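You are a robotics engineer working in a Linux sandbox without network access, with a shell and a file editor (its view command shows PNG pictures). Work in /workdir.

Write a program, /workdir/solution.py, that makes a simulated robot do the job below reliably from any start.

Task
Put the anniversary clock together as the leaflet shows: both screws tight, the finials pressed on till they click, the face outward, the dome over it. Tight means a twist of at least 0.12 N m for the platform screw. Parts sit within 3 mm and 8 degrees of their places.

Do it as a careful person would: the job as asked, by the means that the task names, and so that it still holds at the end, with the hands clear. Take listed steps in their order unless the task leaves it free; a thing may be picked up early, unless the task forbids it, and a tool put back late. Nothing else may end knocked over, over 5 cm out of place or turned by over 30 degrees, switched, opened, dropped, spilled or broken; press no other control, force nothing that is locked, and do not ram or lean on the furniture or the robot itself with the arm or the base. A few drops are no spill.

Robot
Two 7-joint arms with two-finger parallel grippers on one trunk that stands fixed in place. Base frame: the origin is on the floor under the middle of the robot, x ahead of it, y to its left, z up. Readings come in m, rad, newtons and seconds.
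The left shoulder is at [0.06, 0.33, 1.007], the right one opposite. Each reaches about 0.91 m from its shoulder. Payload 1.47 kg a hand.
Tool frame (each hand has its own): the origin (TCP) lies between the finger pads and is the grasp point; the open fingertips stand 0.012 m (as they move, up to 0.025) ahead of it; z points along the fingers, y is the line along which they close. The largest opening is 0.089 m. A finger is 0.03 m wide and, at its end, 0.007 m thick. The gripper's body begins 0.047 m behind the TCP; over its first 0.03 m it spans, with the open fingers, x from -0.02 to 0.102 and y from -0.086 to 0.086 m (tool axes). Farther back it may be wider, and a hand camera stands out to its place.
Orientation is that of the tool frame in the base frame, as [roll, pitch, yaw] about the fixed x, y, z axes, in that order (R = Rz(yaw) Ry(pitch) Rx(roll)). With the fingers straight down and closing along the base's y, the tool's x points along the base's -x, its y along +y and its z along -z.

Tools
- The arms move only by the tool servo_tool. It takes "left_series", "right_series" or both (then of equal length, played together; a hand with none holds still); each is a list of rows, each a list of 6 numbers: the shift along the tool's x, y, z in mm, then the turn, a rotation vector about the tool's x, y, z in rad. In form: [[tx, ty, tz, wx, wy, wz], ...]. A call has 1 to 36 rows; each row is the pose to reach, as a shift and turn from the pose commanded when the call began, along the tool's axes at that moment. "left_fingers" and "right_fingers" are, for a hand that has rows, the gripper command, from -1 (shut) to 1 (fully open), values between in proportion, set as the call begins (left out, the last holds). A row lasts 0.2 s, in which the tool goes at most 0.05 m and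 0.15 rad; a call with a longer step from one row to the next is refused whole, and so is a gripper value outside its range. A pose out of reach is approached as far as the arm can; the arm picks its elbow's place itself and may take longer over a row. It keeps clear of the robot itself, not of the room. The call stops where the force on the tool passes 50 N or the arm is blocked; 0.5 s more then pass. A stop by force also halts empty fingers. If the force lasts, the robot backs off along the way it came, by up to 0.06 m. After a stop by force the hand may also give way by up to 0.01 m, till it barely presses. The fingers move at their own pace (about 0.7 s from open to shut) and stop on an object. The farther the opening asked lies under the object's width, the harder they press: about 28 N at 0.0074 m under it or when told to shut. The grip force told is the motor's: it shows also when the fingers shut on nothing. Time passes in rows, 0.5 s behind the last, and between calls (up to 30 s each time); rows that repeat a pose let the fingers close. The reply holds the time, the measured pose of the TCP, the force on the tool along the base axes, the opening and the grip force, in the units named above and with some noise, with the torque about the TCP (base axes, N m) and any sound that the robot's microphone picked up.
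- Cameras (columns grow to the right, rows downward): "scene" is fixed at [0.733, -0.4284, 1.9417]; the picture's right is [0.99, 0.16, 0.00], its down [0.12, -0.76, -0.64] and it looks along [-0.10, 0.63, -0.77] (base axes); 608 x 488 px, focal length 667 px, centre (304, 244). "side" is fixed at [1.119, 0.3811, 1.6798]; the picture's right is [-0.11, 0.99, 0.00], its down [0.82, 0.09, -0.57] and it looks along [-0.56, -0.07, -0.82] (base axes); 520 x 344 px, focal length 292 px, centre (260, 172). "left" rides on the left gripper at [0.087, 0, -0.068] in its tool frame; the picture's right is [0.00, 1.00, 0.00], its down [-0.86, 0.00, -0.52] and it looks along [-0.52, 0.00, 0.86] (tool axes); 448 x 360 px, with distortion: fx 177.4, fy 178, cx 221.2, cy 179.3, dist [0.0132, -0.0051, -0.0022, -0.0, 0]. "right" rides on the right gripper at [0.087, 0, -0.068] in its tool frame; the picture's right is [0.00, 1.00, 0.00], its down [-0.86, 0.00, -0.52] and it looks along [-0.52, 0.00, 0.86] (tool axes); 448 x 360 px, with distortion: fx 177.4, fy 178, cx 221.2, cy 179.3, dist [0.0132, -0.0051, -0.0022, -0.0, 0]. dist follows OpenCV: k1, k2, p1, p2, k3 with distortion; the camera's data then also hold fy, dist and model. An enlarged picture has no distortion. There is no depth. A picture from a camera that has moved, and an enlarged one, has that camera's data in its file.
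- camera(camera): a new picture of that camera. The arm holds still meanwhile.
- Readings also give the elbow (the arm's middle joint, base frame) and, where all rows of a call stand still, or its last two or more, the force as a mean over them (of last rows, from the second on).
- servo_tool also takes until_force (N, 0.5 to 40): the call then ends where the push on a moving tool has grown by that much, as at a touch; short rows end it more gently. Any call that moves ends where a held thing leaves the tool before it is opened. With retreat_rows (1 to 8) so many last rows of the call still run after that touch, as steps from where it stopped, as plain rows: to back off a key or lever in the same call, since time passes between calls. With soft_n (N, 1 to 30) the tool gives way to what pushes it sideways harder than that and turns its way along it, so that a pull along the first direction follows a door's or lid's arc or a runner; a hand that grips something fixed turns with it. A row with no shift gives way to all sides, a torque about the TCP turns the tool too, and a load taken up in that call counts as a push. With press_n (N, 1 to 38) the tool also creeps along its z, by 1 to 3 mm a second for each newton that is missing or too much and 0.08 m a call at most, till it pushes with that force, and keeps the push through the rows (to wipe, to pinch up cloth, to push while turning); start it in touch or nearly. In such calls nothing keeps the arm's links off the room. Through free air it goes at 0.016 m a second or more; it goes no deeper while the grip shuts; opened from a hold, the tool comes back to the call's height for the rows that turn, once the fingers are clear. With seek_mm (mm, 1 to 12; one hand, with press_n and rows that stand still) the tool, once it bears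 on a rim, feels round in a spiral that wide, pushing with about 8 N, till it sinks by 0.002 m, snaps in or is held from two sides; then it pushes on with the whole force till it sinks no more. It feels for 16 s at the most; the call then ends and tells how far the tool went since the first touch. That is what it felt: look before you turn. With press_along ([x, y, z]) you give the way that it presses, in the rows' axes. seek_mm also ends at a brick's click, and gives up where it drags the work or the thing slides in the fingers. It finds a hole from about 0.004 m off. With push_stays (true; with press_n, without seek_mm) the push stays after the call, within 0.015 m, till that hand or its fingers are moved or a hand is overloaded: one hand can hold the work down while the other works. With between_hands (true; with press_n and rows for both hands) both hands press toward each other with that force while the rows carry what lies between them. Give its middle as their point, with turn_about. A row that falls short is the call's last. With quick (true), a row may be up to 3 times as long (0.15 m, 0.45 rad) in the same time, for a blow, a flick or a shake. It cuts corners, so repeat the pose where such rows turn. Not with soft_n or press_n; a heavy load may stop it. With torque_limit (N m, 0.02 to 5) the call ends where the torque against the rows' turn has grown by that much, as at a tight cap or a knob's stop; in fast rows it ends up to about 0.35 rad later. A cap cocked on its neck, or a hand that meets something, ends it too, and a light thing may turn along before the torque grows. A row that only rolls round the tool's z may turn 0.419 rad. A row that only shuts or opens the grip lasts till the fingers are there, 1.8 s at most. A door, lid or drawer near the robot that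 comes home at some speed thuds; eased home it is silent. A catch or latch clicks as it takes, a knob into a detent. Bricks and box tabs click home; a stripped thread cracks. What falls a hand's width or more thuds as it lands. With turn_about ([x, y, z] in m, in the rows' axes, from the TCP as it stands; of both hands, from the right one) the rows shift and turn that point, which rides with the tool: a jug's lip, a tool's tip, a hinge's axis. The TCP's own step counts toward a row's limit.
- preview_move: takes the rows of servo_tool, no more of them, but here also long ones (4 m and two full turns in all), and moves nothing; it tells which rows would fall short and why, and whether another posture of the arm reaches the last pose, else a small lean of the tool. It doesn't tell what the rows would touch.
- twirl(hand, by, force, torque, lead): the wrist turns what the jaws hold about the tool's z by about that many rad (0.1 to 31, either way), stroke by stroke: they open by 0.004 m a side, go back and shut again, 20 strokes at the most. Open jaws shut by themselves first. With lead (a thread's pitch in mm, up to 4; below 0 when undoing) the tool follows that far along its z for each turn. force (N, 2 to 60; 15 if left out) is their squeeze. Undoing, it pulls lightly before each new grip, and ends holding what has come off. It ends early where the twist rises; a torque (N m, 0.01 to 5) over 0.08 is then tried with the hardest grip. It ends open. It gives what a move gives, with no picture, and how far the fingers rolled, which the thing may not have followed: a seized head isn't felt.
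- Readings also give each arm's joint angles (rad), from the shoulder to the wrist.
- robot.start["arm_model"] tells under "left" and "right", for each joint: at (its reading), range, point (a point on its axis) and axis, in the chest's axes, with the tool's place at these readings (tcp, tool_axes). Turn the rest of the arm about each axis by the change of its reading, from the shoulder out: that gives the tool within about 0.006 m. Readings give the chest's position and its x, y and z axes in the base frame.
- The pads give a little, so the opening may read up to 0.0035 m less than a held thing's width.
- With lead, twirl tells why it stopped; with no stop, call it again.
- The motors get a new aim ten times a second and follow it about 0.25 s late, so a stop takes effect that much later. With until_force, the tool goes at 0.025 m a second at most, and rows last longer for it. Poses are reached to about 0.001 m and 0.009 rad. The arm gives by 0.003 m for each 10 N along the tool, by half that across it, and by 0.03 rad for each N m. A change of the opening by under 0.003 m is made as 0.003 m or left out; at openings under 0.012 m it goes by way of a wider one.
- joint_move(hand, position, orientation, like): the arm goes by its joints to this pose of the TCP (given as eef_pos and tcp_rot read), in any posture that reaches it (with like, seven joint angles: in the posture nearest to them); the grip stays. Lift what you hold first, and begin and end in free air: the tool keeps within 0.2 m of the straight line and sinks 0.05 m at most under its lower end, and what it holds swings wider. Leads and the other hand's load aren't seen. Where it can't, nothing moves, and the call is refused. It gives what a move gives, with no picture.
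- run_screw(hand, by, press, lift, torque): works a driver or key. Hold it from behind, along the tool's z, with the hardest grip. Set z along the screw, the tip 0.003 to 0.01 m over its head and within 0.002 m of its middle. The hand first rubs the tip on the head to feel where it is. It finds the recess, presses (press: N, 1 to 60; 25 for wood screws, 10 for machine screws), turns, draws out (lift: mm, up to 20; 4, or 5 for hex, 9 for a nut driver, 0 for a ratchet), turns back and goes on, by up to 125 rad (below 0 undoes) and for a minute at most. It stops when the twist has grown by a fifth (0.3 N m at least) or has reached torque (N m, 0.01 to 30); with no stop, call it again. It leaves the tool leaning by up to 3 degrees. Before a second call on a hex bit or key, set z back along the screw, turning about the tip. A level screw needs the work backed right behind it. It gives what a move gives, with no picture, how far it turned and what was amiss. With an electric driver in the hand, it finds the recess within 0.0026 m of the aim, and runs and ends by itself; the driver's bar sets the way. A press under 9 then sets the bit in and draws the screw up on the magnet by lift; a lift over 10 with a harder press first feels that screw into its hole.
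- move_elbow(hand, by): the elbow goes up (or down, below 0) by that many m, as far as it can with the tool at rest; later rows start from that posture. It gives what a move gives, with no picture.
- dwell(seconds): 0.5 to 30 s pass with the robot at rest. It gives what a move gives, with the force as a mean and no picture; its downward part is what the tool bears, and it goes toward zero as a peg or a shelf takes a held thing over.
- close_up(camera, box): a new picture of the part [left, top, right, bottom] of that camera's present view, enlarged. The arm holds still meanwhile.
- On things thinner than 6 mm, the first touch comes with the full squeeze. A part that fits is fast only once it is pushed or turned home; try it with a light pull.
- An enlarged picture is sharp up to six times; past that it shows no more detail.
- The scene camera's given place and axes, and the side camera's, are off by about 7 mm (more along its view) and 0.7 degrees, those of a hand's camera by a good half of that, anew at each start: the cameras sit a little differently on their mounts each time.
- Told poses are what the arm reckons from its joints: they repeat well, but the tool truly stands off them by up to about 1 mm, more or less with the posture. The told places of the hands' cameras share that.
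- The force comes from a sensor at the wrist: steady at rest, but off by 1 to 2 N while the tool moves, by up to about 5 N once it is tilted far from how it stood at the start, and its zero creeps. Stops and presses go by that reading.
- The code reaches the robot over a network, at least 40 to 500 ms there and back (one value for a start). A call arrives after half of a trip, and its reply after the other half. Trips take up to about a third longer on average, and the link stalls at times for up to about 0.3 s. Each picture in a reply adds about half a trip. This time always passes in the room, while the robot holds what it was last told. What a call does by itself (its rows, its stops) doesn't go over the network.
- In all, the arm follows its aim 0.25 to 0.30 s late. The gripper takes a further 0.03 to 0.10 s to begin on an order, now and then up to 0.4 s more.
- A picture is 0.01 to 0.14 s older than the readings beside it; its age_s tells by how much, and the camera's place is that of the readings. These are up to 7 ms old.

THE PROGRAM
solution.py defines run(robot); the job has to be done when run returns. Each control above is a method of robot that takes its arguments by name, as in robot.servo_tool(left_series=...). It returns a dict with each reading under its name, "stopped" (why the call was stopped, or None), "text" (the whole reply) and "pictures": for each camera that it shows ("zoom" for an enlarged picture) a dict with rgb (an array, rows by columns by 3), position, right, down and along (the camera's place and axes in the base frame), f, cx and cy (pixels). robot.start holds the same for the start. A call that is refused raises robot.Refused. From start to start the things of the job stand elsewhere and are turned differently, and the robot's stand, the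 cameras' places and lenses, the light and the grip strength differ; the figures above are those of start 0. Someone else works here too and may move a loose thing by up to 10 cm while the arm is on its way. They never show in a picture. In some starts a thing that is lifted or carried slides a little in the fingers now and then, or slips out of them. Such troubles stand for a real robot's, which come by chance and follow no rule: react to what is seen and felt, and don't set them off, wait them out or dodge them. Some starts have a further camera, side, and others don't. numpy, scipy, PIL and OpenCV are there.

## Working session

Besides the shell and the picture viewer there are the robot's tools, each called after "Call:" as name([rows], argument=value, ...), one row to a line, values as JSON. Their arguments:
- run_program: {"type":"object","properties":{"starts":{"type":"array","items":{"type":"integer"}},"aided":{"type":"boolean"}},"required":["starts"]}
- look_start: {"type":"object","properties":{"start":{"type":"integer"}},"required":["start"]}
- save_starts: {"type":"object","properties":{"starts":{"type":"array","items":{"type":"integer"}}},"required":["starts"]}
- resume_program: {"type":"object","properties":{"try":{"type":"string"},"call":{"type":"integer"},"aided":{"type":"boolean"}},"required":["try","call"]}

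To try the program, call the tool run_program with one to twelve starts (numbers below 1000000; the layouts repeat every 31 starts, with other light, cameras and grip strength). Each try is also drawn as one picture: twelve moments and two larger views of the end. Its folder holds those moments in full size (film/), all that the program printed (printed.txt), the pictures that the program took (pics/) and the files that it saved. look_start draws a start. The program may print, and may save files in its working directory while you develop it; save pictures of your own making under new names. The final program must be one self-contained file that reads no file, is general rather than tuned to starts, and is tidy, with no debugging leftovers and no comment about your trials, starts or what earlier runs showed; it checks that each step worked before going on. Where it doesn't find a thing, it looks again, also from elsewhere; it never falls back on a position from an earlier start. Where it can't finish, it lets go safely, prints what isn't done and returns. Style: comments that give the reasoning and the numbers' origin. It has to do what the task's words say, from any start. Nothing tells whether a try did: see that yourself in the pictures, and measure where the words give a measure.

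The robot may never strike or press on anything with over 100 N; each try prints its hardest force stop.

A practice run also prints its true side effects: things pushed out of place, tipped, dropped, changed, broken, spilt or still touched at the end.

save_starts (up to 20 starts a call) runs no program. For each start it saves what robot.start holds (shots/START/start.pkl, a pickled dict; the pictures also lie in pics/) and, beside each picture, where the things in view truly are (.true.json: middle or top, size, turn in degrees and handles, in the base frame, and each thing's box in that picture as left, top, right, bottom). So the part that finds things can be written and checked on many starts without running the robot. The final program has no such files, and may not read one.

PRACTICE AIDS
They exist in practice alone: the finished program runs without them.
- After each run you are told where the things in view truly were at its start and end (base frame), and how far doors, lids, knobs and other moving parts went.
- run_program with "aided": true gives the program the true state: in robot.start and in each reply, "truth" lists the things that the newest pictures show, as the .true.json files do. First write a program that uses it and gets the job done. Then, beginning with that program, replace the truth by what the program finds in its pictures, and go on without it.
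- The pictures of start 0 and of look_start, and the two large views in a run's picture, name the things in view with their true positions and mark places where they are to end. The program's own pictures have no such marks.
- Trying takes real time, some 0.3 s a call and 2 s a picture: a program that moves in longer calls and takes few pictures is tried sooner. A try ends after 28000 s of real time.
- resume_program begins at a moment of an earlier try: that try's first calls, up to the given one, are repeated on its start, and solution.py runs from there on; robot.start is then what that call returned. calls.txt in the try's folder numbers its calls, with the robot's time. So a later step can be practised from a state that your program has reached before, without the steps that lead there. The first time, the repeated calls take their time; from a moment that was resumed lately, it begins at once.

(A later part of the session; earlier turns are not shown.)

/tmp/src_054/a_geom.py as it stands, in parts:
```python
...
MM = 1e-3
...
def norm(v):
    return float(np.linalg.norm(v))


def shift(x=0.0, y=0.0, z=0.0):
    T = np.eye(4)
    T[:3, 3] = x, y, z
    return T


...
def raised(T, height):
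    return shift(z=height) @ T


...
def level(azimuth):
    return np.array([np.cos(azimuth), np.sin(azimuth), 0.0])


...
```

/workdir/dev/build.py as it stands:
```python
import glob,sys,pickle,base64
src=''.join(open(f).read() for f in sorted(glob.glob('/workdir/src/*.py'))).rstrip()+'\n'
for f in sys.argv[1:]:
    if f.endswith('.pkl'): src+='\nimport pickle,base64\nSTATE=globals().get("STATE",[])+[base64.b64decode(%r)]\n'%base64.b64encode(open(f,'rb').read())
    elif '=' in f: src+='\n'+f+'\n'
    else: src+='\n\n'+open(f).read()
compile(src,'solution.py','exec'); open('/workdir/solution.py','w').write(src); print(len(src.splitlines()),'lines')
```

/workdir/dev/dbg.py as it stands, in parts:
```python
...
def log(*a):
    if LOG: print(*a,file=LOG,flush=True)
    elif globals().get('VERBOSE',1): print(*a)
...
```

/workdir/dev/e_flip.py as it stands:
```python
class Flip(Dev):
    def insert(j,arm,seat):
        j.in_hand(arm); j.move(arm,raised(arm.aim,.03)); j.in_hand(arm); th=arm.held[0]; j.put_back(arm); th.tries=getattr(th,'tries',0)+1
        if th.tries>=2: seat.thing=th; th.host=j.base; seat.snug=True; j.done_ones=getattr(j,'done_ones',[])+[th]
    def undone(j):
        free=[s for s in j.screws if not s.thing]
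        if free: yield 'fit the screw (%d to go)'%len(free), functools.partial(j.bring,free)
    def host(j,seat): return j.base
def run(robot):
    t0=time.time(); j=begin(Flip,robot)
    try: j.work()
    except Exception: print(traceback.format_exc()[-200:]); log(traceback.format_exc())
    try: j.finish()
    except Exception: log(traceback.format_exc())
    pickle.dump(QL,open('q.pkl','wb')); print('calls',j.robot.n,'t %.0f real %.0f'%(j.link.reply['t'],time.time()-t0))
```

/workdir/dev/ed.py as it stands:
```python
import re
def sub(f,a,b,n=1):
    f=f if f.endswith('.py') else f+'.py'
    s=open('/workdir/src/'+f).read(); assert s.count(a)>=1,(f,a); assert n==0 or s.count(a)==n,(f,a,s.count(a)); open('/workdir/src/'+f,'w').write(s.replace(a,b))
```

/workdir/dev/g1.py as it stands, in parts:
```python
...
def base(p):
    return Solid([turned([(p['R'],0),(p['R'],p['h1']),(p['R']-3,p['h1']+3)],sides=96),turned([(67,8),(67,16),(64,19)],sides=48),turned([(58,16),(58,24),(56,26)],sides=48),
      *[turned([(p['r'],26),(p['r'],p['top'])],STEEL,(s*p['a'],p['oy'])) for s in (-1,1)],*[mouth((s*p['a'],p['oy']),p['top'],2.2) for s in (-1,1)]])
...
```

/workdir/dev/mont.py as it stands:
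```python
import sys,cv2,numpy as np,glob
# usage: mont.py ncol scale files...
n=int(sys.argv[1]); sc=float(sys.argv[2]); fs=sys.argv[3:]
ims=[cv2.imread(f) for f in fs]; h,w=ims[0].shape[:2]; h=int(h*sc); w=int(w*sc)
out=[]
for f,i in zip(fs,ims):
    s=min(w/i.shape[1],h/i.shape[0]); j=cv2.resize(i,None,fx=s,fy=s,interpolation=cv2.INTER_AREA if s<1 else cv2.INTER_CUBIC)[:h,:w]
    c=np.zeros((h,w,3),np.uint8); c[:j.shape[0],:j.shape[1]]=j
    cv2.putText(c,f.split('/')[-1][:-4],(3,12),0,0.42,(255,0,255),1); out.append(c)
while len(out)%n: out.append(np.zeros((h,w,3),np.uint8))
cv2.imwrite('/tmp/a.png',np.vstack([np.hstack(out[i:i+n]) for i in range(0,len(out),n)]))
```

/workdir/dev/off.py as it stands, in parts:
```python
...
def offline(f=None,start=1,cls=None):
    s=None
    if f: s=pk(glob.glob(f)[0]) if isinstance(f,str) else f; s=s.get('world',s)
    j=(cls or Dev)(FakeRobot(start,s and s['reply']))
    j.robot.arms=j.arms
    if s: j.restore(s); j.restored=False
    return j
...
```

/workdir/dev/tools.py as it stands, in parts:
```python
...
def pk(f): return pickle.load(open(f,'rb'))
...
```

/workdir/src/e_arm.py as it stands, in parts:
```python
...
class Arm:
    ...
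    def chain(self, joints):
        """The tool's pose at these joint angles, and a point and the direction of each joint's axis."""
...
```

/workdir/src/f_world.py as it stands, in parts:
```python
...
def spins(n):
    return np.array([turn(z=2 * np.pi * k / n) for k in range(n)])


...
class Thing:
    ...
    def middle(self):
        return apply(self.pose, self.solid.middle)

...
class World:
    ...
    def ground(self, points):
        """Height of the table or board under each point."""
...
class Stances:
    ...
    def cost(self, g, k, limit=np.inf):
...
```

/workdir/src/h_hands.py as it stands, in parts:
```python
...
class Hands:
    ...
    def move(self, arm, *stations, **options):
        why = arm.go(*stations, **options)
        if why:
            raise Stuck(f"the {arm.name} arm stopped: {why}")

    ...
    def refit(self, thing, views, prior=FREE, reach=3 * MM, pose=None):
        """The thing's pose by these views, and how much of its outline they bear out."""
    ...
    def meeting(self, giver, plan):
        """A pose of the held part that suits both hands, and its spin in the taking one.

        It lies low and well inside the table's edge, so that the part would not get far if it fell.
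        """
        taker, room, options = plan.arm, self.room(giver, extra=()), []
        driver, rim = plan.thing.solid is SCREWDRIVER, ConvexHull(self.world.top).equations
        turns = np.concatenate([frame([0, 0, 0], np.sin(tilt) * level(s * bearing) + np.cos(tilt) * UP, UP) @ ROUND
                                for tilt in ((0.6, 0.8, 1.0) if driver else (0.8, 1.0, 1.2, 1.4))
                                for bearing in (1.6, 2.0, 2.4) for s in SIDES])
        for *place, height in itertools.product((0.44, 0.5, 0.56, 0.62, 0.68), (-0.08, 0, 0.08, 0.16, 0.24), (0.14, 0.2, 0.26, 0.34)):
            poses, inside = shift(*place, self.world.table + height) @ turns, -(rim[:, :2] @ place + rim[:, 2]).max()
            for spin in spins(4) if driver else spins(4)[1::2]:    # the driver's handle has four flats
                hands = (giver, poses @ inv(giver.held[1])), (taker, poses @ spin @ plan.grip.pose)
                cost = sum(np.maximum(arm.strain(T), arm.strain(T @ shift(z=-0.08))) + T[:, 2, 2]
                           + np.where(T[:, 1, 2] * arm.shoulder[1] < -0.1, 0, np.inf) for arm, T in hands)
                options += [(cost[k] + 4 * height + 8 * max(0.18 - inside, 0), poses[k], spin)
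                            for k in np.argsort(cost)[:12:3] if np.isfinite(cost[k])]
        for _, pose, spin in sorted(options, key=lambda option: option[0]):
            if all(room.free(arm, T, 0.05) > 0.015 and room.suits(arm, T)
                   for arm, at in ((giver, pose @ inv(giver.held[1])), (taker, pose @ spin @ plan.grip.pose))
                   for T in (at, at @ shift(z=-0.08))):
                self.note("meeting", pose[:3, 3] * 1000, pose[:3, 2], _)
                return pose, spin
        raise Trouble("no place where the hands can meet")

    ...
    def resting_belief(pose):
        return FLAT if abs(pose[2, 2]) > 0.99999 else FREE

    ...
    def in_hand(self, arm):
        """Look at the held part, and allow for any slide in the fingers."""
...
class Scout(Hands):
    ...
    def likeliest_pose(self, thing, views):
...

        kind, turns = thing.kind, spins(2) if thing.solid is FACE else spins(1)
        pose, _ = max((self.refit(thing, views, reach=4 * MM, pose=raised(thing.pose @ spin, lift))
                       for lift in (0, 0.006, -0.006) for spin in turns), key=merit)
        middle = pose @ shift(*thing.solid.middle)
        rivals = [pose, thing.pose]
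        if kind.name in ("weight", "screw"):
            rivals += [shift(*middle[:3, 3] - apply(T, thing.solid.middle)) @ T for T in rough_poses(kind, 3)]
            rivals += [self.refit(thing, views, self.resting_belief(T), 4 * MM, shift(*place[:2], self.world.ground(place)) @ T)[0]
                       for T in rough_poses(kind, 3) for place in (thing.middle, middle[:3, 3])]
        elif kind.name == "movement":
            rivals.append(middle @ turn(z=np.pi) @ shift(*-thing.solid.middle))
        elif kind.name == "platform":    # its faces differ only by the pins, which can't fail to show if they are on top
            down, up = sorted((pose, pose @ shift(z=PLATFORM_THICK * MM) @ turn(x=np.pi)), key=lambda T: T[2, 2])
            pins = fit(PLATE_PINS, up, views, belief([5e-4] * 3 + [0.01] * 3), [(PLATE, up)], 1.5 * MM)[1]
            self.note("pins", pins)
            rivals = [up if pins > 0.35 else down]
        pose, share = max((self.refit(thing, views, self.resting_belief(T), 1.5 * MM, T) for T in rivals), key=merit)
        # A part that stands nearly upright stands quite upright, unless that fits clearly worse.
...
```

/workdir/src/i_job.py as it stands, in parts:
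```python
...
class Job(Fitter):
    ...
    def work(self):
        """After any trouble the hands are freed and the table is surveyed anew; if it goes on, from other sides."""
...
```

View /tmp/a.png

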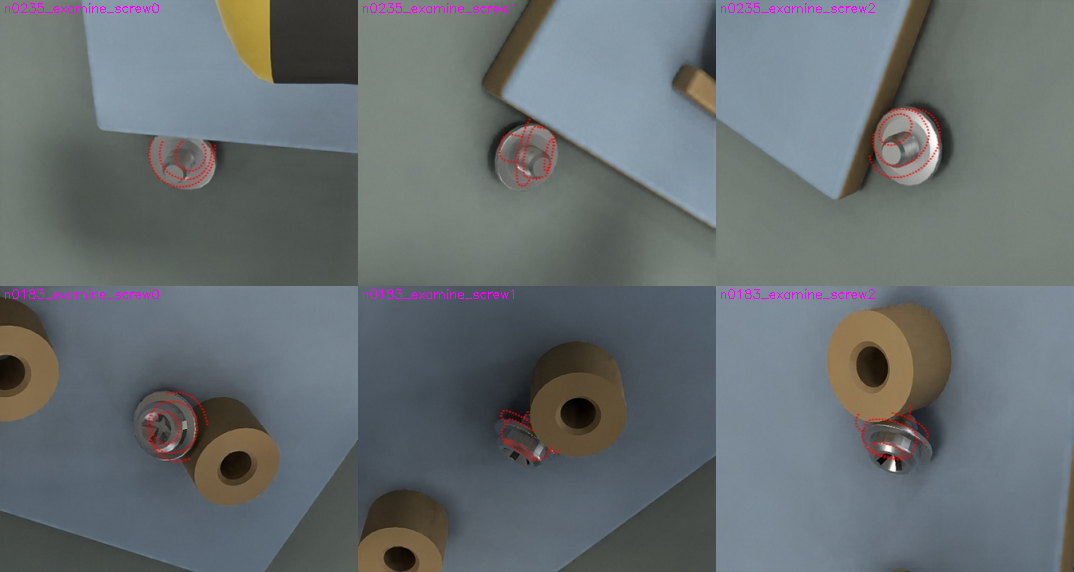

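```bash
cd /workdir; export OMP_NUM_THREADS=1 OPENBLAS_NUM_THREADS=1; cat > /tmp/p7.py <<'EOF'
exec(open('/workdir/dev/ed.py').read())
sub('h_hands','''            rivals += [self.refit(thing, views, self.resting_belief(T), 4 * MM, shift(*place[:2], self.world.ground(place)) @ T)[0]
                       for T in rough_poses(kind, 3) for place in (thing.middle, middle[:3, 3])]
''','''            places = [thing.middle, middle[:3, 3]]
            if len(views) > 2:    # two views left doubt, so search more widely
                places += [thing.middle + 3.5 * MM * level(way) for way in np.arange(6) * np.pi / 3]
            rivals += [self.refit(thing, views, self.resting_belief(T), 3 * MM, shift(*place[:2], self.world.ground(place)) @ T)[0]
                       for T in rough_poses(kind, 3) for place in places]
''')
EOF
python /tmp/p7.py; cat dev/t11.py; sed -n '/^def rough_poses/,/^class/p' src/g_find.py; time python dev/t11.py 'runs/055_start17/n0235_examine_screw0.pkl' 'runs/055_start3/n0183_examine_screw0.pkl' 'runs/054_start10/n0630_examine_screw0.pkl' 'runs/055_start17/n0117_examine_screw0.pkl'
```

```text
import warnings; warnings.simplefilter('ignore')
exec(open('/workdir/dev/off.py').read()); VERBOSE=0
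for f in sorted(sum((glob.glob(p) for p in sys.argv[1:]),[])):
    d=pk(f); s=int(f.split('start')[1].split('/')[0]); j=offline(f,s)
    vs=[saved_view(j,g) for g in sorted(glob.glob(f[:-5]+'?.pkl'))]
    th=min(j.world.parts,key=lambda p:norm(p.pose-d['T0'])); t0=time.time()
    T,sh=j.likeliest_pose(th,vs); m=lambda T:(apply(T,th.solid.middle)*1000).round(1); tl=lambda T:np.degrees(angle(T[:3,2],UP))
    print(f[-45:],'survey',m(d['T0']),'t%.0f'%tl(d['T0']),'old',m(d['T']),'t%.0f'%tl(d['T']),'new',m(T),'t%.0f %.2f %.1fs'%(tl(T),sh,time.time()-t0),flush=True)
def rough_poses(kind, steps=1):
    """The ways in which a part may be met with, so many times 15 degrees apart."""
    rests = list(kind.rests) + {
        "face": [np.eye(4)],    # in its holder
        "platform": [raised(kind.rests[0], 0.0095), kind.resting(10), kind.resting(20, 90)]}.get(kind.name, [])
    return [yaw @ rest for rest in rests for yaw in ROUND[:1 if kind.round and abs(rest[2, 2]) > 0.999 else None:steps]]


class Search:
runs/054_start10/n0630_examine_screw0.pkl survey [667.  -78.2 744.4] t47 old [667.1 -74.5 743.7] t25 new [667.1 -74.6 744. ] t23 0.49 6.3s
runs/055_start17/n0117_examine_screw0.pkl survey [ 579.4 -361.5  743.7] t46 old [ 577.9 -364.1  744.2] t46 new [ 577.9 -364.1  744.2] t46 0.69 5.6s
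runs/055_start17/n0235_examine_screw0.pkl survey [546.3 -99.1 743.4] t45 old [544.2 -98.7 742.6] t45 new [543.3 -99.1 744. ] t180 0.80 5.8s
runs/055_start3/n0183_examine_screw0.pkl survey [ 579.6 -314.9  752.7] t46 old [ 580.3 -314.3  752.9] t55 new [ 579.5 -312.2  752.5] t45 0.67 5.2s
real	0m24.295s
user	0m24.175s
sys	0m0.072s
```

```bash
cd /workdir; cat > /tmp/p8.py <<'EOF'
exec(open('/workdir/dev/ed.py').read())
sub('h_hands','''        It lies low and well inside the table's edge, so that the part would not get far if it fell.''','''        It lies low, off the clock and well inside the table's edge, so that little would come of it if the part fell.''')
sub('h_hands','''            for spin in spins(4) if driver''','''            risk = 4 * height + 8 * max(0.18 - inside, 0) + 15 * max(0.15 - norm(place - self.base.middle[:2]), 0)
            for spin in spins(4) if driver''')
sub('h_hands','''                options += [(cost[k] + 4 * height + 8 * max(0.18 - inside, 0), poses[k], spin)
                            for k in np.argsort(cost)[:12:3] if np.isfinite(cost[k])]
''','''                options += [(cost[k] + risk, poses[k], spin) for k in np.argsort(cost)[:12:3] if np.isfinite(cost[k])]
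''')
sub('h_hands','''(0.44, 0.5, 0.56, 0.62, 0.68), (-0.08, 0, 0.08, 0.16, 0.24), (0.14, 0.2, 0.26, 0.34)):''','''(0.46, 0.54, 0.62, 0.68, 0.74), np.arange(-0.12, 0.29, 0.08), (0.14, 0.2, 0.26, 0.34)):''')
EOF
python /tmp/p8.py; python - <<'EOF'
s=open('/workdir/dev/e_flip.py').read()
s=s.replace("j.in_hand(arm); j.move(arm,raised(arm.aim,.03)); j.in_hand(arm); th","j.in_hand(arm); th").replace("th.tries>=2","th.tries>=1")
open('/workdir/dev/e_flip.py','w').write(s)
EOF
python dev/build.py dev/dbg.py dev/e_flip.py KEEP=1 MAXT=2
```

```text
2948 lines
```

Call:
run_program(starts=[2,0,17,9,19])

```text
start 2: the program ran to its end; ended at 320 s after 333 calls; force stops 0; side effects: none; picture: runs/056_start2/film.png
truly, at the start (base frame, m): clock base middle [0.605, 0.125, 0.788], turned -167.0 degrees; pendulum middle [0.798, 0.242, 0.771], turned 49.0 degrees; pendulum weight middle [0.608, 0.402, 0.756], turned 30.0 degrees; pendulum weight middle [0.548, 0.302, 0.756], turned 14.0 degrees; pendulum weight middle [0.671, 0.522, 0.756], turned -28.0 degrees; pendulum weight middle [0.56, 0.435, 0.756], turned -85.0 degrees; pillar middle [0.681, 0.485, 0.781], turned -104.0 degrees; pillar middle [0.667, 0.427, 0.781], turned -104.0 degrees; platform middle [0.768, 0.385, 0.764], turned -160.0 degrees; clock movement middle [0.646, -0.249, 0.769], turned -172.0 degrees; clock face middle [0.744, 0.3, 0.776], turned -104.0 degrees; clear dome middle [0.786, -0.238, 0.845], turned -4.0 degrees; platform screw middle [0.689, -0.109, 0.752], turned 61.0 degrees; platform screw middle [0.579, -0.091, 0.744], turned 170.0 degrees; finial middle [0.664, -0.326, 0.754], turned 1.0 degrees; finial middle [0.596, -0.222, 0.754], turned 2.0 degrees
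truly, at the end (base frame, m): clock base middle [0.605, 0.125, 0.788], turned -167.0 degrees; pendulum middle [0.798, 0.242, 0.771], turned 49.0 degrees; pendulum weight middle [0.608, 0.402, 0.756], turned 30.0 degrees; pendulum weight middle [0.548, 0.302, 0.756], turned 14.0 degrees; pendulum weight middle [0.671, 0.522, 0.756], turned -28.0 degrees; pendulum weight middle [0.56, 0.435, 0.756], turned -85.0 degrees; pillar middle [0.681, 0.485, 0.781], turned -104.0 degrees; pillar middle [0.667, 0.427, 0.781], turned -104.0 degrees; platform middle [0.768, 0.385, 0.764], turned -160.0 degrees; clock movement middle [0.646, -0.249, 0.769], turned -172.0 degrees; clock face middle [0.744, 0.3, 0.776], turned -104.0 degrees; clear dome middle [0.786, -0.238, 0.845], turned -4.0 degrees; platform screw middle [0.689, -0.109, 0.752], turned 61.0 degrees; platform screw middle [0.603, 0.002, 0.744], turned -95.0 degrees; finial middle [0.664, -0.325, 0.754], turned 79.0 degrees; finial middle [0.597, -0.221, 0.754], turned 82.0 degrees
While trying to fit the screw (1 to go): the screw is not where it was.
The clock is put together.
calls 333 t 320 real 636

start 0: the program ran to its end; ended at 220 s after 279 calls; force stops 0; side effects: none; picture: runs/056_start0/film.png
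truly, at the start (base frame, m): clock base middle [0.452, 0.395, 0.788], turned -159.0 degrees; pendulum middle [0.405, 0.609, 0.779], turned -142.0 degrees; pendulum weight middle [0.136, 0.75, 0.748], turned -90.0 degrees; pendulum weight middle [0.159, 0.628, 0.756], turned 125.0 degrees; pendulum weight middle [0.317, 0.529, 0.756], turned 62.0 degrees; pendulum weight middle [0.244, 0.596, 0.756], turned 95.0 degrees; pillar middle [0.205, 0.719, 0.781], turned -42.0 degrees; pillar middle [0.25, 0.679, 0.781], turned -42.0 degrees; platform middle [0.398, 0.774, 0.752], turned -13.0 degrees; clock movement middle [0.753, 0.24, 0.769], turned 140.0 degrees; clock face middle [0.398, 0.688, 0.776], turned -42.0 degrees; clear dome middle [0.877, 0.322, 0.843], turned 105.0 degrees; platform screw middle [0.802, 0.119, 0.744], turned 11.0 degrees; finial middle [0.759, 0.169, 0.754], turned -30.0 degrees; finial middle [0.714, 0.206, 0.754], turned 15.0 degrees; pendulum board middle [0.286, 0.674, 0.751], turned -42.0 degrees
truly, at the end (base frame, m): clock base middle [0.452, 0.395, 0.788], turned -159.0 degrees; pendulum middle [0.405, 0.609, 0.779], turned -142.0 degrees; pendulum weight middle [0.136, 0.75, 0.748], turned -90.0 degrees; pendulum weight middle [0.159, 0.628, 0.756], turned 125.0 degrees; pendulum weight middle [0.317, 0.529, 0.756], turned 62.0 degrees; pendulum weight middle [0.244, 0.596, 0.756], turned 95.0 degrees; pillar middle [0.205, 0.719, 0.781], turned -42.0 degrees; pillar middle [0.25, 0.679, 0.781], turned -42.0 degrees; platform middle [0.398, 0.774, 0.752], turned -13.0 degrees; clock movement middle [0.753, 0.24, 0.769], turned 140.0 degrees; clock face middle [0.398, 0.688, 0.776], turned -42.0 degrees; clear dome middle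 [0.877, 0.322, 0.843], turned 105.0 degrees; platform screw middle [0.802, 0.119, 0.744], turned 11.0 degrees; finial middle [0.759, 0.169, 0.754], turned -30.0 degrees; finial middle [0.714, 0.206, 0.754], turned 15.0 degrees
While trying to fit the screw (1 to go): the screw is not where it was.
While trying to fit the screw (1 to go): the screw is not where it was.
Not done: fit the screw (1 to go).
calls 279 t 220 real 326

start 17: the program ran to its end; ended at 403 s after 430 calls; force stops 0; side effects: none; picture: runs/056_start17/film.png
truly, at the start (base frame, m): clock base middle [0.649, 0.085, 0.788], turned -135.0 degrees; pendulum middle [0.761, 0.234, 0.771], turned -44.0 degrees; pendulum weight middle [0.551, 0.492, 0.756], turned -77.0 degrees; pendulum weight middle [0.71, 0.56, 0.748], turned 5.0 degrees; pendulum weight middle [0.654, 0.374, 0.756], turned 155.0 degrees; pendulum weight middle [0.62, 0.285, 0.756], turned 127.0 degrees; pillar middle [0.653, 0.49, 0.781], turned -88.0 degrees; pillar middle [0.655, 0.43, 0.781], turned -88.0 degrees; platform middle [0.826, 0.388, 0.75], turned 98.0 degrees; clock movement middle [0.87, -0.294, 0.761], turned 125.0 degrees; clock face middle [0.764, 0.328, 0.776], turned -88.0 degrees; clear dome middle [0.749, -0.155, 0.845], turned -125.0 degrees; platform screw middle [0.544, -0.099, 0.744], turned 67.0 degrees; platform screw middle [0.578, -0.365, 0.744], turned -77.0 degrees; finial middle [0.684, -0.323, 0.754], turned 71.0 degrees; finial middle [0.763, -0.289, 0.754], turned 152.0 degrees
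truly, at the end (base frame, m): clock base middle [0.649, 0.085, 0.788], turned -135.0 degrees; pendulum middle [0.761, 0.234, 0.771], turned -44.0 degrees; pendulum weight middle [0.551, 0.492, 0.756], turned -77.0 degrees; pendulum weight middle [0.71, 0.56, 0.748], turned 5.0 degrees; pendulum weight middle [0.654, 0.374, 0.756], turned 155.0 degrees; pendulum weight middle [0.62, 0.285, 0.756], turned 127.0 degrees; pillar middle [0.653, 0.49, 0.781], turned -88.0 degrees; pillar middle [0.655, 0.43, 0.781], turned -88.0 degrees; platform middle [0.826, 0.388, 0.75], turned 98.0 degrees; clock movement middle [0.87, -0.294, 0.761], turned 125.0 degrees; clock face middle [0.764, 0.328, 0.776], turned -88.0 degrees; clear dome middle [0.749, -0.155, 0.845], turned -125.0 degrees; platform screw middle [0.576, -0.019, 0.744], turned 166.0 degrees; platform screw middle [0.578, -0.045, 0.744], turned -41.0 degrees; finial middle [0.684, -0.323, 0.754], turned 71.0 degrees; finial middle [0.763, -0.289, 0.754], turned 152.0 degrees
While trying to fit the screw (2 to go): the screw is no longer where it was.
While trying to fit the screw (2 to go): the screw is not where it was.
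Not done: fit the screw (2 to go).
calls 430 t 403 real 526

start 9: the program ran to its end; ended at 360 s after 291 calls; force stops 0; side effects: none; picture: runs/056_start9/film.png
truly, at the start (base frame, m): clock base middle [0.647, 0.076, 0.788], turned -40.0 degrees; pendulum middle [0.686, 0.234, 0.77], turned -99.0 degrees; pendulum weight middle [0.62, 0.236, 0.748], turned -15.0 degrees; pendulum weight middle [0.541, 0.292, 0.751], turned -159.0 degrees; pendulum weight middle [0.582, 0.536, 0.748], turned 73.0 degrees; pendulum weight middle [0.624, 0.506, 0.756], turned -86.0 degrees; pillar middle [0.66, 0.48, 0.781], turned -90.0 degrees; pillar middle [0.66, 0.42, 0.781], turned -90.0 degrees; platform middle [0.775, 0.489, 0.754], turned 139.0 degrees; clock movement middle [0.699, -0.27, 0.769], turned -174.0 degrees; clock face middle [0.765, 0.315, 0.776], turned -90.0 degrees; clear dome middle [0.754, -0.167, 0.845], turned -176.0 degrees; platform screw middle [0.593, -0.372, 0.744], turned -176.0 degrees; platform screw middle [0.745, -0.365, 0.744], turned -125.0 degrees; finial middle [0.857, -0.23, 0.746], turned -157.0 degrees; finial middle [0.605, -0.293, 0.754], turned 106.0 degrees
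truly, at the end (base frame, m): 
While trying to fit the screw (2 to go): joint_move was refused: it found no way there; nothing moved.
While trying to fit the screw (2 to go): joint_move was refused: it found no way there; nothing moved.
Not done: fit the screw (2 to go).
calls 291 t 360 real 442

start 19: the program ran to its end; ended at 564 s after 407 calls; force stops 0; side effects: none; picture: runs/056_start19/film.png
truly, at the start (base frame, m): clock base middle [0.672, 0.095, 0.788], turned -2.0 degrees; pendulum middle [0.676, 0.231, 0.771], turned -175.0 degrees; pendulum weight middle [0.558, 0.431, 0.756], turned 51.0 degrees; pendulum weight middle [0.577, 0.285, 0.756], turned 118.0 degrees; pendulum weight middle [0.596, 0.518, 0.756], turned -137.0 degrees; pendulum weight middle [0.736, 0.535, 0.748], turned 113.0 degrees; pillar middle [0.66, 0.48, 0.781], turned -90.0 degrees; pillar middle [0.66, 0.42, 0.781], turned -90.0 degrees; platform middle [0.802, 0.404, 0.758], turned -23.0 degrees; clock movement middle [0.868, -0.228, 0.761], turned -145.0 degrees; clock face middle [0.765, 0.315, 0.776], turned -90.0 degrees; clear dome middle [0.725, -0.185, 0.845], turned -90.0 degrees; platform screw middle [0.594, -0.353, 0.752], turned -33.0 degrees; platform screw middle [0.565, -0.378, 0.744], turned 144.0 degrees; finial middle [0.756, -0.288, 0.754], turned -169.0 degrees; finial middle [0.628, -0.238, 0.754], turned 75.0 degrees
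truly, at the end (base frame, m): clock base middle [0.672, 0.095, 0.788], turned -2.0 degrees; pendulum middle [0.676, 0.231, 0.771], turned -175.0 degrees; pendulum weight middle [0.558, 0.431, 0.756], turned 51.0 degrees; pendulum weight middle [0.577, 0.285, 0.756], turned 118.0 degrees; pendulum weight middle [0.596, 0.518, 0.756], turned -137.0 degrees; pendulum weight middle [0.736, 0.535, 0.748], turned 113.0 degrees; pillar middle [0.66, 0.48, 0.781], turned -90.0 degrees; pillar middle [0.66, 0.42, 0.781], turned -90.0 degrees; platform middle [0.802, 0.404, 0.758], turned -23.0 degrees; clock movement middle [0.868, -0.228, 0.761], turned -145.0 degrees; clock face middle [0.765, 0.315, 0.776], turned -90.0 degrees; clear dome middle [0.725, -0.185, 0.845], turned -90.0 degrees; platform screw middle [0.558, -0.05, 0.744], turned -3.0 degrees; platform screw middle [0.598, -0.01, 0.744], turned -140.0 degrees; finial middle [0.756, -0.288, 0.754], turned -169.0 degrees; finial middle [0.628, -0.238, 0.754], turned 75.0 degrees
While trying to fit the screw (2 to go): joint_move was refused: it found no way there; nothing moved.
The clock is put together.
calls 407 t 564 real 650
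```

```bash
cd /workdir; cat > dev/lg2.sh <<'EOF'
#!/bin/bash
# lg2.sh RUN [extra-skip-regex] : very compact log
grep -v "jm \|^      \|base turn\|step fit\|without\|plan \|line up\|last look${2:+\|$2}" /workdir/runs/$1/log.txt | sed 's/  */ /g; s/\[.work., //' | cut -c1-${W:-125}
EOF
chmod +x dev/lg2.sh; for s in 2 0 17 9 19; do echo == $s; W=210 dev/lg2.sh 056_start$s "in hand\|on seat"| head -24; done
```

```text
== 2
#98 t=45 survey table 0.7397 
#123 t=105 examine screw [ 688.1 -109.4 752.3] tilt 0.0 0.7817
#129 t=114 grip screw 0.0123 0.012 [-0.39 -0.17 0.36 1.6 -3.99 1.8 ]
#138 t=122 set down True [ 0.74 -0.02 -0.04]
#150 t=137 examine screw [ 991.3 -383. 744.1] tilt 46.1 0.0
#154 t=144 examine screw [ 991.3 -383. 744.1] tilt 46.1 0.0
TROUBLE the screw is not where it was 'bring', 'take', 'examine']
#240 t=180 survey table 0.7399 
#263 t=235 examine screw [578.2 -91.4 744.2] tilt 180.0 0.7025
#271 t=246 grip screw 0.0047 0.004 [ 0.4 -0.42 -0.29 1.03 -1.89 3.92]
#272 t=248 meeting [680. -40. 879.86] [-0.02 0.84 0.54] -0.1971
#285 t=263 offer screw [680.7 -35.5 882.4] tilt 57.0 0.942 [ -0.73 -0.33 0.87 -5.46 -10.9 -0. ]
#288 t=267 grip screw 0.0123 0.0125 [-0.39 0.1 -0.37 0.39 0.42 -2.19]
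#298 t=280 set down True [ 0.63 -0.41 1.22]
#310 t=291 examine screw [602.7 1.8 744.2] tilt 0.0 0.6562
#317 t=300 grip screw 0.0123 0.012 [-0.11 0.36 0.44 -3.6 0.01 -3.6 ]
#326 t=308 set down True [0.71 0.33 0.42]
== 0
#104 t=40 survey table 0.7398 
#124 t=76 examine screw [555.8 289.7 752.4] tilt 0.0 0.8217
#132 t=87 grip screw 0.0123 0.0123 [-0.33 0.14 -0.04 0.43 -2. 1.4 ]
#141 t=95 set down True [0.05 0.07 0.28]
#152 t=109 examine screw [991.6 443.9 744.1] tilt 45.9 0.0
#157 t=119 examine screw [991.6 443.9 744.1] tilt 45.9 0.0
TROUBLE the screw is not where it was 'bring', 'take', 'examine']
#244 t=153 survey table 0.7402 
#267 t=195 examine screw [802.9 119.7 746.3] tilt 56.8 0.4113
#272 t=202 examine screw [803.9 119.5 744.6] tilt 49.7 0.348
TROUBLE the screw is not where it was 'bring', 'take', 'examine']
== 17
#93 t=50 survey table 0.7397 
#116 t=94 examine screw [ 577.9 -364.3 744.5] tilt 45.4 0.6923
#123 t=115 grip screw 0.01 0.01 [ 0.12 0.07 0.04 -2.35 -0.55 2.37]
#129 t=126 set down True [ 0.18 -0.14 -0.22]
#138 t=137 examine screw [574.7 -36.8 743.9] tilt 44.9 0.8326
TROUBLE the screw is no longer where it was 'bring', 'take', 'pick']
#231 t=189 survey table 0.7395 
#314 t=245 survey table 0.7395 
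#358 t=302 examine screw [542.7 -98.4 743.7] tilt 180.0 0.7077
#365 t=313 grip screw 0.0047 0.004 [ 0.27 -0.1 -0.19 1.58 4.05 -0.03]
#366 t=315 meeting [620. 280. 879.47] [-0.03 -0.99 0.17] 0.317
#376 t=332 offer screw [620.9 275.1 878.6] tilt 80.3 0.8719 [ 0.07 0.92 0.45 0.6 -3.81 -0. ]
#379 t=336 grip screw 0.0123 0.0124 [-0.38 0.26 -0.36 2.32 -0.64 -0.69]
#389 t=349 set down True [ 0.74 0.16 10.62]
#418 t=380 examine screw [576.2 -35.4 750.1] tilt 61.6 0.2913
#423 t=386 examine screw [577.7 -42.4 743.8] tilt 53.1 0.3275
TROUBLE the screw is not where it was 'bring', 'take', 'examine']
== 9
#107 t=89 survey table 0.7396 
#133 t=141 examine screw [ 592.9 -371.8 744.6] tilt 177.7 0.7322
#140 t=154 grip screw 0.0047 0.0036 [-0.11 -0.03 -0.13 0.66 -1.95 1.44]
#141 t=156 meeting [680. 200. 940.37] [-0.35 0.77 0.54] 0.7202
 #143 REFUSED joint_move it found no way there; nothing moved [ 0.18 0.16 0.17 2.21 -0.55 0.1 1.59] from [-0.714, -0.066, 0.351, 2.36, -1.909, -0.307, 1.635] [ 0.62 -0.1 0.95] other [0.442, 0.4483, 1.2072]
 #146 REFUSED joint_move it found no way there; nothing moved [-0.57 -0.12 0.36 1.37 -1.39 0.4 1.38] from [-0.838, -0.129, 0.574, 1.365, -2.157, -0.36, 2.147] [ 0.61 -0.45 1.56] other [0.442, 0.4482, 1.2073]
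TROUBLE joint_move was refused: it found no way there; nothing moved 'bring', 'take', 'hand_over', 'travel', 'park', 'cross_over', 'swing_to', 'use', 'call']
#150 t=178 set down True [ 0.19 -0.27 1.31]
#242 t=249 survey table 0.7404 
#266 t=303 examine screw [ 592.6 -371.9 744.7] tilt 180.0 0.7299
#273 t=317 grip screw 0.0047 0.004 [ 0.26 0.06 -0.08 0.08 -0.37 3.56]
#274 t=319 meeting [680. 200. 940.37] [-0.35 0.77 0.54] 0.719
 #276 REFUSED joint_move it found no way there; nothing moved [ 0.24 0.16 0.15 2.15 -0.34 0.24 1.35] from [-0.428, -0.087, 0.072, 2.421, -1.759, -0.255, 1.515] [ 0.62 -0.1 0.95] other [0.442, 0.4481, 1.2068]
 #279 REFUSED joint_move it found no way there; nothing moved [-0.52 -0.13 0.32 1.38 -1.41 0.41 1.42] from [-0.717, -0.145, 0.468, 1.41, -2.119, -0.323, 2.126] [ 0.61 -0.45 1.56] other [0.442, 0.4482, 1.2068]
TROUBLE joint_move was refused: it found no way there; nothing moved 'bring', 'take', 'hand_over', 'travel', 'park', 'cross_over', 'swing_to', 'use', 'call']
#283 t=343 set down True [ 0.21 0.33 -0.2 ]
== 19
#107 t=91 survey table 0.7402 
#132 t=146 examine screw [ 564.7 -376.9 743.8] tilt 51.7 0.3425
#137 t=154 examine screw [ 564.8 -377.7 744.5] tilt 180.0 0.6339
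#144 t=173 grip screw 0.0047 0.0036 [ 0.53 -0.25 -0.45 2.17 -0.4 1.4 ]
#145 t=175 meeting [ 740. -40. 1080.24] [-0.35 0.77 0.54] 0.8805
 #147 REFUSED joint_move it found no way there; nothing moved [-0.02 0.06 0.27 2.02 -0.38 0.64 1.42] from [-0.311, -0.162, -0.093, 2.506, -1.765, -0.276, 1.47] [ 0.63 -0.22 1.01] other [0.4422, 0.4484, 1.2068]
 #150 REFUSED joint_move it found no way there; nothing moved [-0.51 -0.09 0.33 1.35 -1.44 0.41 1.43] from [-0.773, -0.093, 0.545, 1.356, -2.166, -0.339, 2.155] [ 0.62 -0.45 1.55] other [0.4421, 0.4485, 1.2069]
TROUBLE joint_move was refused: it found no way there; nothing moved 'bring', 'take', 'hand_over', 'travel', 'park', 'cross_over', 'swing_to', 'use', 'call']
#154 t=198 set down True [-0.06 -0.09 0.08]
#234 t=266 survey table 0.7402 
#256 t=320 examine screw [ 564.7 -377.4 744.1] tilt 176.5 0.7418
#263 t=333 grip screw 0.0047 0.004 [ 0.68 -0.28 0.6 -1.59 -3.26 0.65]
#264 t=335 meeting [ 740. -40. 1080.24] [-0.35 0.77 0.54] 0.8828
#275 t=354 offer screw [ 739.2 -34.8 1083.3] tilt 58.1 0.8327 [-0.88 -0.97 1.12 21.07 -5.2 0. ]
#278 t=359 grip screw 0.0123 0.0112 [ 0.7 0.59 -0.64 2.13 0.08 0.8 ]
#287 t=377 set down True [-0.05 -0.68 0.77]
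#298 t=396 examine screw [ 593.6 -352.6 752.8] tilt 0.0 0.85
#304 t=408 grip screw 0.0123 0.0125 [ 0.28 -0.45 -0.07 -1.58 -0.97 -5. ]
#312 t=422 set down True [ 0.38 -0.06 0.48]
#326 t=440 examine screw [557.5 -49.6 744.6] tilt 0.0 0.8879
#333 t=452 grip screw 0.0123 0.0119 [-0.16 -0.46 0.28 -5.61 0. 1.4 ]
#342 t=463 set down True [ 0.4 -0.28 -0.09]
#352 t=475 examine screw [586.8 -17.8 744.1] tilt 47.9 0.7759
#361 t=492 grip screw 0.0123 0.0119 [-0.34 0.09 0. -4.17 2.16 2.09]
```

```bash
cd /workdir; export OMP_NUM_THREADS=1 OPENBLAS_NUM_THREADS=1; cat > /tmp/c3.py <<'EOF'
import warnings; warnings.simplefilter('ignore')
exec(open('/workdir/dev/off.py').read())
R=[]
for f in glob.glob('/workdir/runs/05*/q.pkl')+glob.glob('/workdir/runs/049*/q.pkl'):
    for n,h,k,rows,a,b in pk(f):
        if k=='joint_move': R.append(np.r_[a[2],b[2]])
R=np.array(R); print(len(R))
print('target j6 hist',np.histogram(R[:,12],[-2,-.8,-.4,-.2,0,.2,.4,.6,.8,3])[0])
print('start j6<0',(R[:,5]<0).sum(),'|j5|>1.5',(abs(R[:,4])>1.5).sum())
for r in R[(abs(R[:,4])>1.4)&(R[:,5]<.3)][:10]: print(r.round(1))
j=offline('/workdir/dev/states/9.pkl',9); a=j.arms[1]
for q0,q1 in(([-0.714, -0.066, 0.351, 2.36, -1.909, -0.307, 1.635],[ 0.18,0.16,0.17,2.21,-0.55,0.1,1.59]),([-0.838, -0.129, 0.574, 1.365, -2.157, -0.36, 2.147],[-0.57,-0.12,0.36,1.37,-1.39,0.4,1.38]),([-0.311, -0.162, -0.093, 2.506, -1.765, -0.276, 1.47],[-0.02,0.06,0.27,2.02,-0.38,0.64,1.42])):
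    q0,q1=np.array(q0),np.array(q1)
    for s in np.linspace(0,1,4): T,P,_=a.chain(q0+(q1-q0)*s); print(T[:3,3],T[:3,2],'cam',T[:3,0],'el',P[3],'wr',P[5])
    print()
EOF
python /tmp/c3.py; grep -A3 "#14[012] " runs/056_start9/log.txt | cut -c1-150 | head; grep "last look\|^      screw " runs/056_start17/log.txt | head -8;  python dev/mont.py 4 0.6 runs/056_start17/n0138_examine_screw?.jpg runs/056_start17/n014*lastlook_screw0.jpg runs/056_start0/n0272_examine_screw?.jpg runs/056_start19/n0132_examine_screw?.jpg
```

```text
2822
target j6 hist [   3  143   26   27  105   61  254  476 1727]
start j6<0 187 |j5|>1.5 15
[-1.  -0.1  0.7  1.4 -2.9 -1.1  2.9 -0.8 -0.1  0.5  1.4 -2.2 -0.3  2.2]
[-0.8 -0.1  0.5  1.4 -2.2 -0.3  2.2 -0.7 -0.2  0.4  2.1 -2.5 -0.5  2.4]
[-0.7 -0.4  0.3  2.3 -2.4 -0.6  2.3 -0.3 -0.4  0.4  2.5 -1.8  0.4  2.3]
[-1.1 -0.2  0.7  1.4 -2.8 -1.1  2.8 -0.8 -0.1  0.6  1.4 -2.2 -0.4  2.1]
[-0.8 -0.1  0.6  1.4 -2.2 -0.4  2.1 -0.8 -0.3  0.5  2.1 -2.5 -0.6  2.4]
[-0.8 -0.5  0.3  2.3 -2.4 -0.7  2.2 -0.4 -0.1  0.2  1.9 -1.1  0.2  1.4]
[-1.4 -0.2  0.9  1.5 -2.6 -1.1  2.7 -0.7 -0.1  0.5  1.4 -2.1 -0.3  2.1]
[-0.7 -0.1  0.5  1.4 -2.1 -0.3  2.1 -0.2  0.4  0.1  2.6 -0.1 -0.6 -0. ]
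[ 0.55 -0.37  0.95] [ 0.7   0.02 -0.71] cam [0.71 0.04 0.7 ] el [ 0.09 -0.34  1.3 ] wr [ 0.38 -0.45  1.13]
[ 0.61 -0.28  0.98] [ 0.75  0.08 -0.66] cam [ 0.65 -0.25  0.72] el [ 0.11 -0.34  1.3 ] wr [ 0.42 -0.37  1.12]
[ 0.63 -0.19  0.98] [ 0.72  0.12 -0.68] cam [ 0.64 -0.51  0.58] el [ 0.14 -0.33  1.29] wr [ 0.43 -0.29  1.11]
[ 0.62 -0.1   0.95] [ 0.61  0.19 -0.77] cam [ 0.64 -0.7   0.33] el [ 0.15 -0.3   1.29] wr [ 0.43 -0.2   1.1 ]

[ 0.63 -0.32  1.45] [1.   0.04 0.08] cam [-0.09  0.14  0.99] el [ 0.09 -0.32  1.3 ] wr [ 0.38 -0.38  1.48]
[ 0.63 -0.34  1.52] [ 0.96 -0.12  0.27] cam [-0.25  0.14  0.96] el [ 0.08 -0.32  1.3 ] wr [ 0.38 -0.38  1.48]
[ 0.63 -0.39  1.56] [ 0.88 -0.34  0.32] cam [-0.3   0.13  0.95] el [ 0.08 -0.32  1.3 ] wr [ 0.38 -0.38  1.48]
[ 0.61 -0.45  1.56] [ 0.8  -0.55  0.23] cam [-0.22  0.09  0.97] el [ 0.08 -0.32  1.3 ] wr [ 0.38 -0.38  1.48]

[ 0.52 -0.37  0.95] [ 0.71  0.   -0.71] cam [ 0.71 -0.    0.71] el [ 0.06 -0.34  1.3 ] wr [ 0.34 -0.45  1.12]
[ 0.61 -0.37  1.  ] [ 0.75 -0.17 -0.64] cam [ 0.59 -0.26  0.76] el [ 0.09 -0.33  1.3 ] wr [ 0.4  -0.39  1.15]
[ 0.65 -0.32  1.02] [ 0.67 -0.23 -0.71] cam [ 0.52 -0.55  0.66] el [ 0.11 -0.33  1.3 ] wr [ 0.44 -0.32  1.17]
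[ 0.63 -0.22  1.01] [ 0.47 -0.09 -0.88] cam [ 0.52 -0.78  0.36] el [ 0.13 -0.32  1.3 ] wr [ 0.45 -0.23  1.2 ]

#140 t=154 grip screw 0.0047 0.0036 [-0.11 -0.03 -0.13  0.66 -1.95  1.44]
#141 t=156 meeting [680.   200.   940.37] [-0.35  0.77  0.54] 0.7202
   #143 REFUSED joint_move it found no way there; nothing moved [ 0.18  0.16  0.17  2.21 -0.55  0.1   1.59] from [-0.714, -0.066, 0.351, 2.36, -1.909,
   #145 jm right dt 2.0 dq 0.76 dp 0.25 miss 0.12 0.7 [-0.8 -0.1  0.5  1.4 -2.1 -0.4  2.1]  
   #146 REFUSED joint_move it found no way there; nothing moved [-0.57 -0.12  0.36  1.37 -1.39  0.4   1.38] from [-0.838, -0.129, 0.574, 1.365, -2.157
      screw [546. -99. 744.] t45 
      screw [ 578. -363.  744.] t46 
#120 t=110 last look screw [ 578.  -364.3  744.7] tilt 46.4 0.6765 0.7232
#144 t=147 last look screw [574.7 -36.8 743.9] tilt 45.0 0.6395 0.2843
      screw [546. -99. 743.] t46 
      screw [544. -99. 744.] t45 
#362 t=308 last look screw [542.7 -98.4 743.7] tilt 180.0 0.8786 1.0
```

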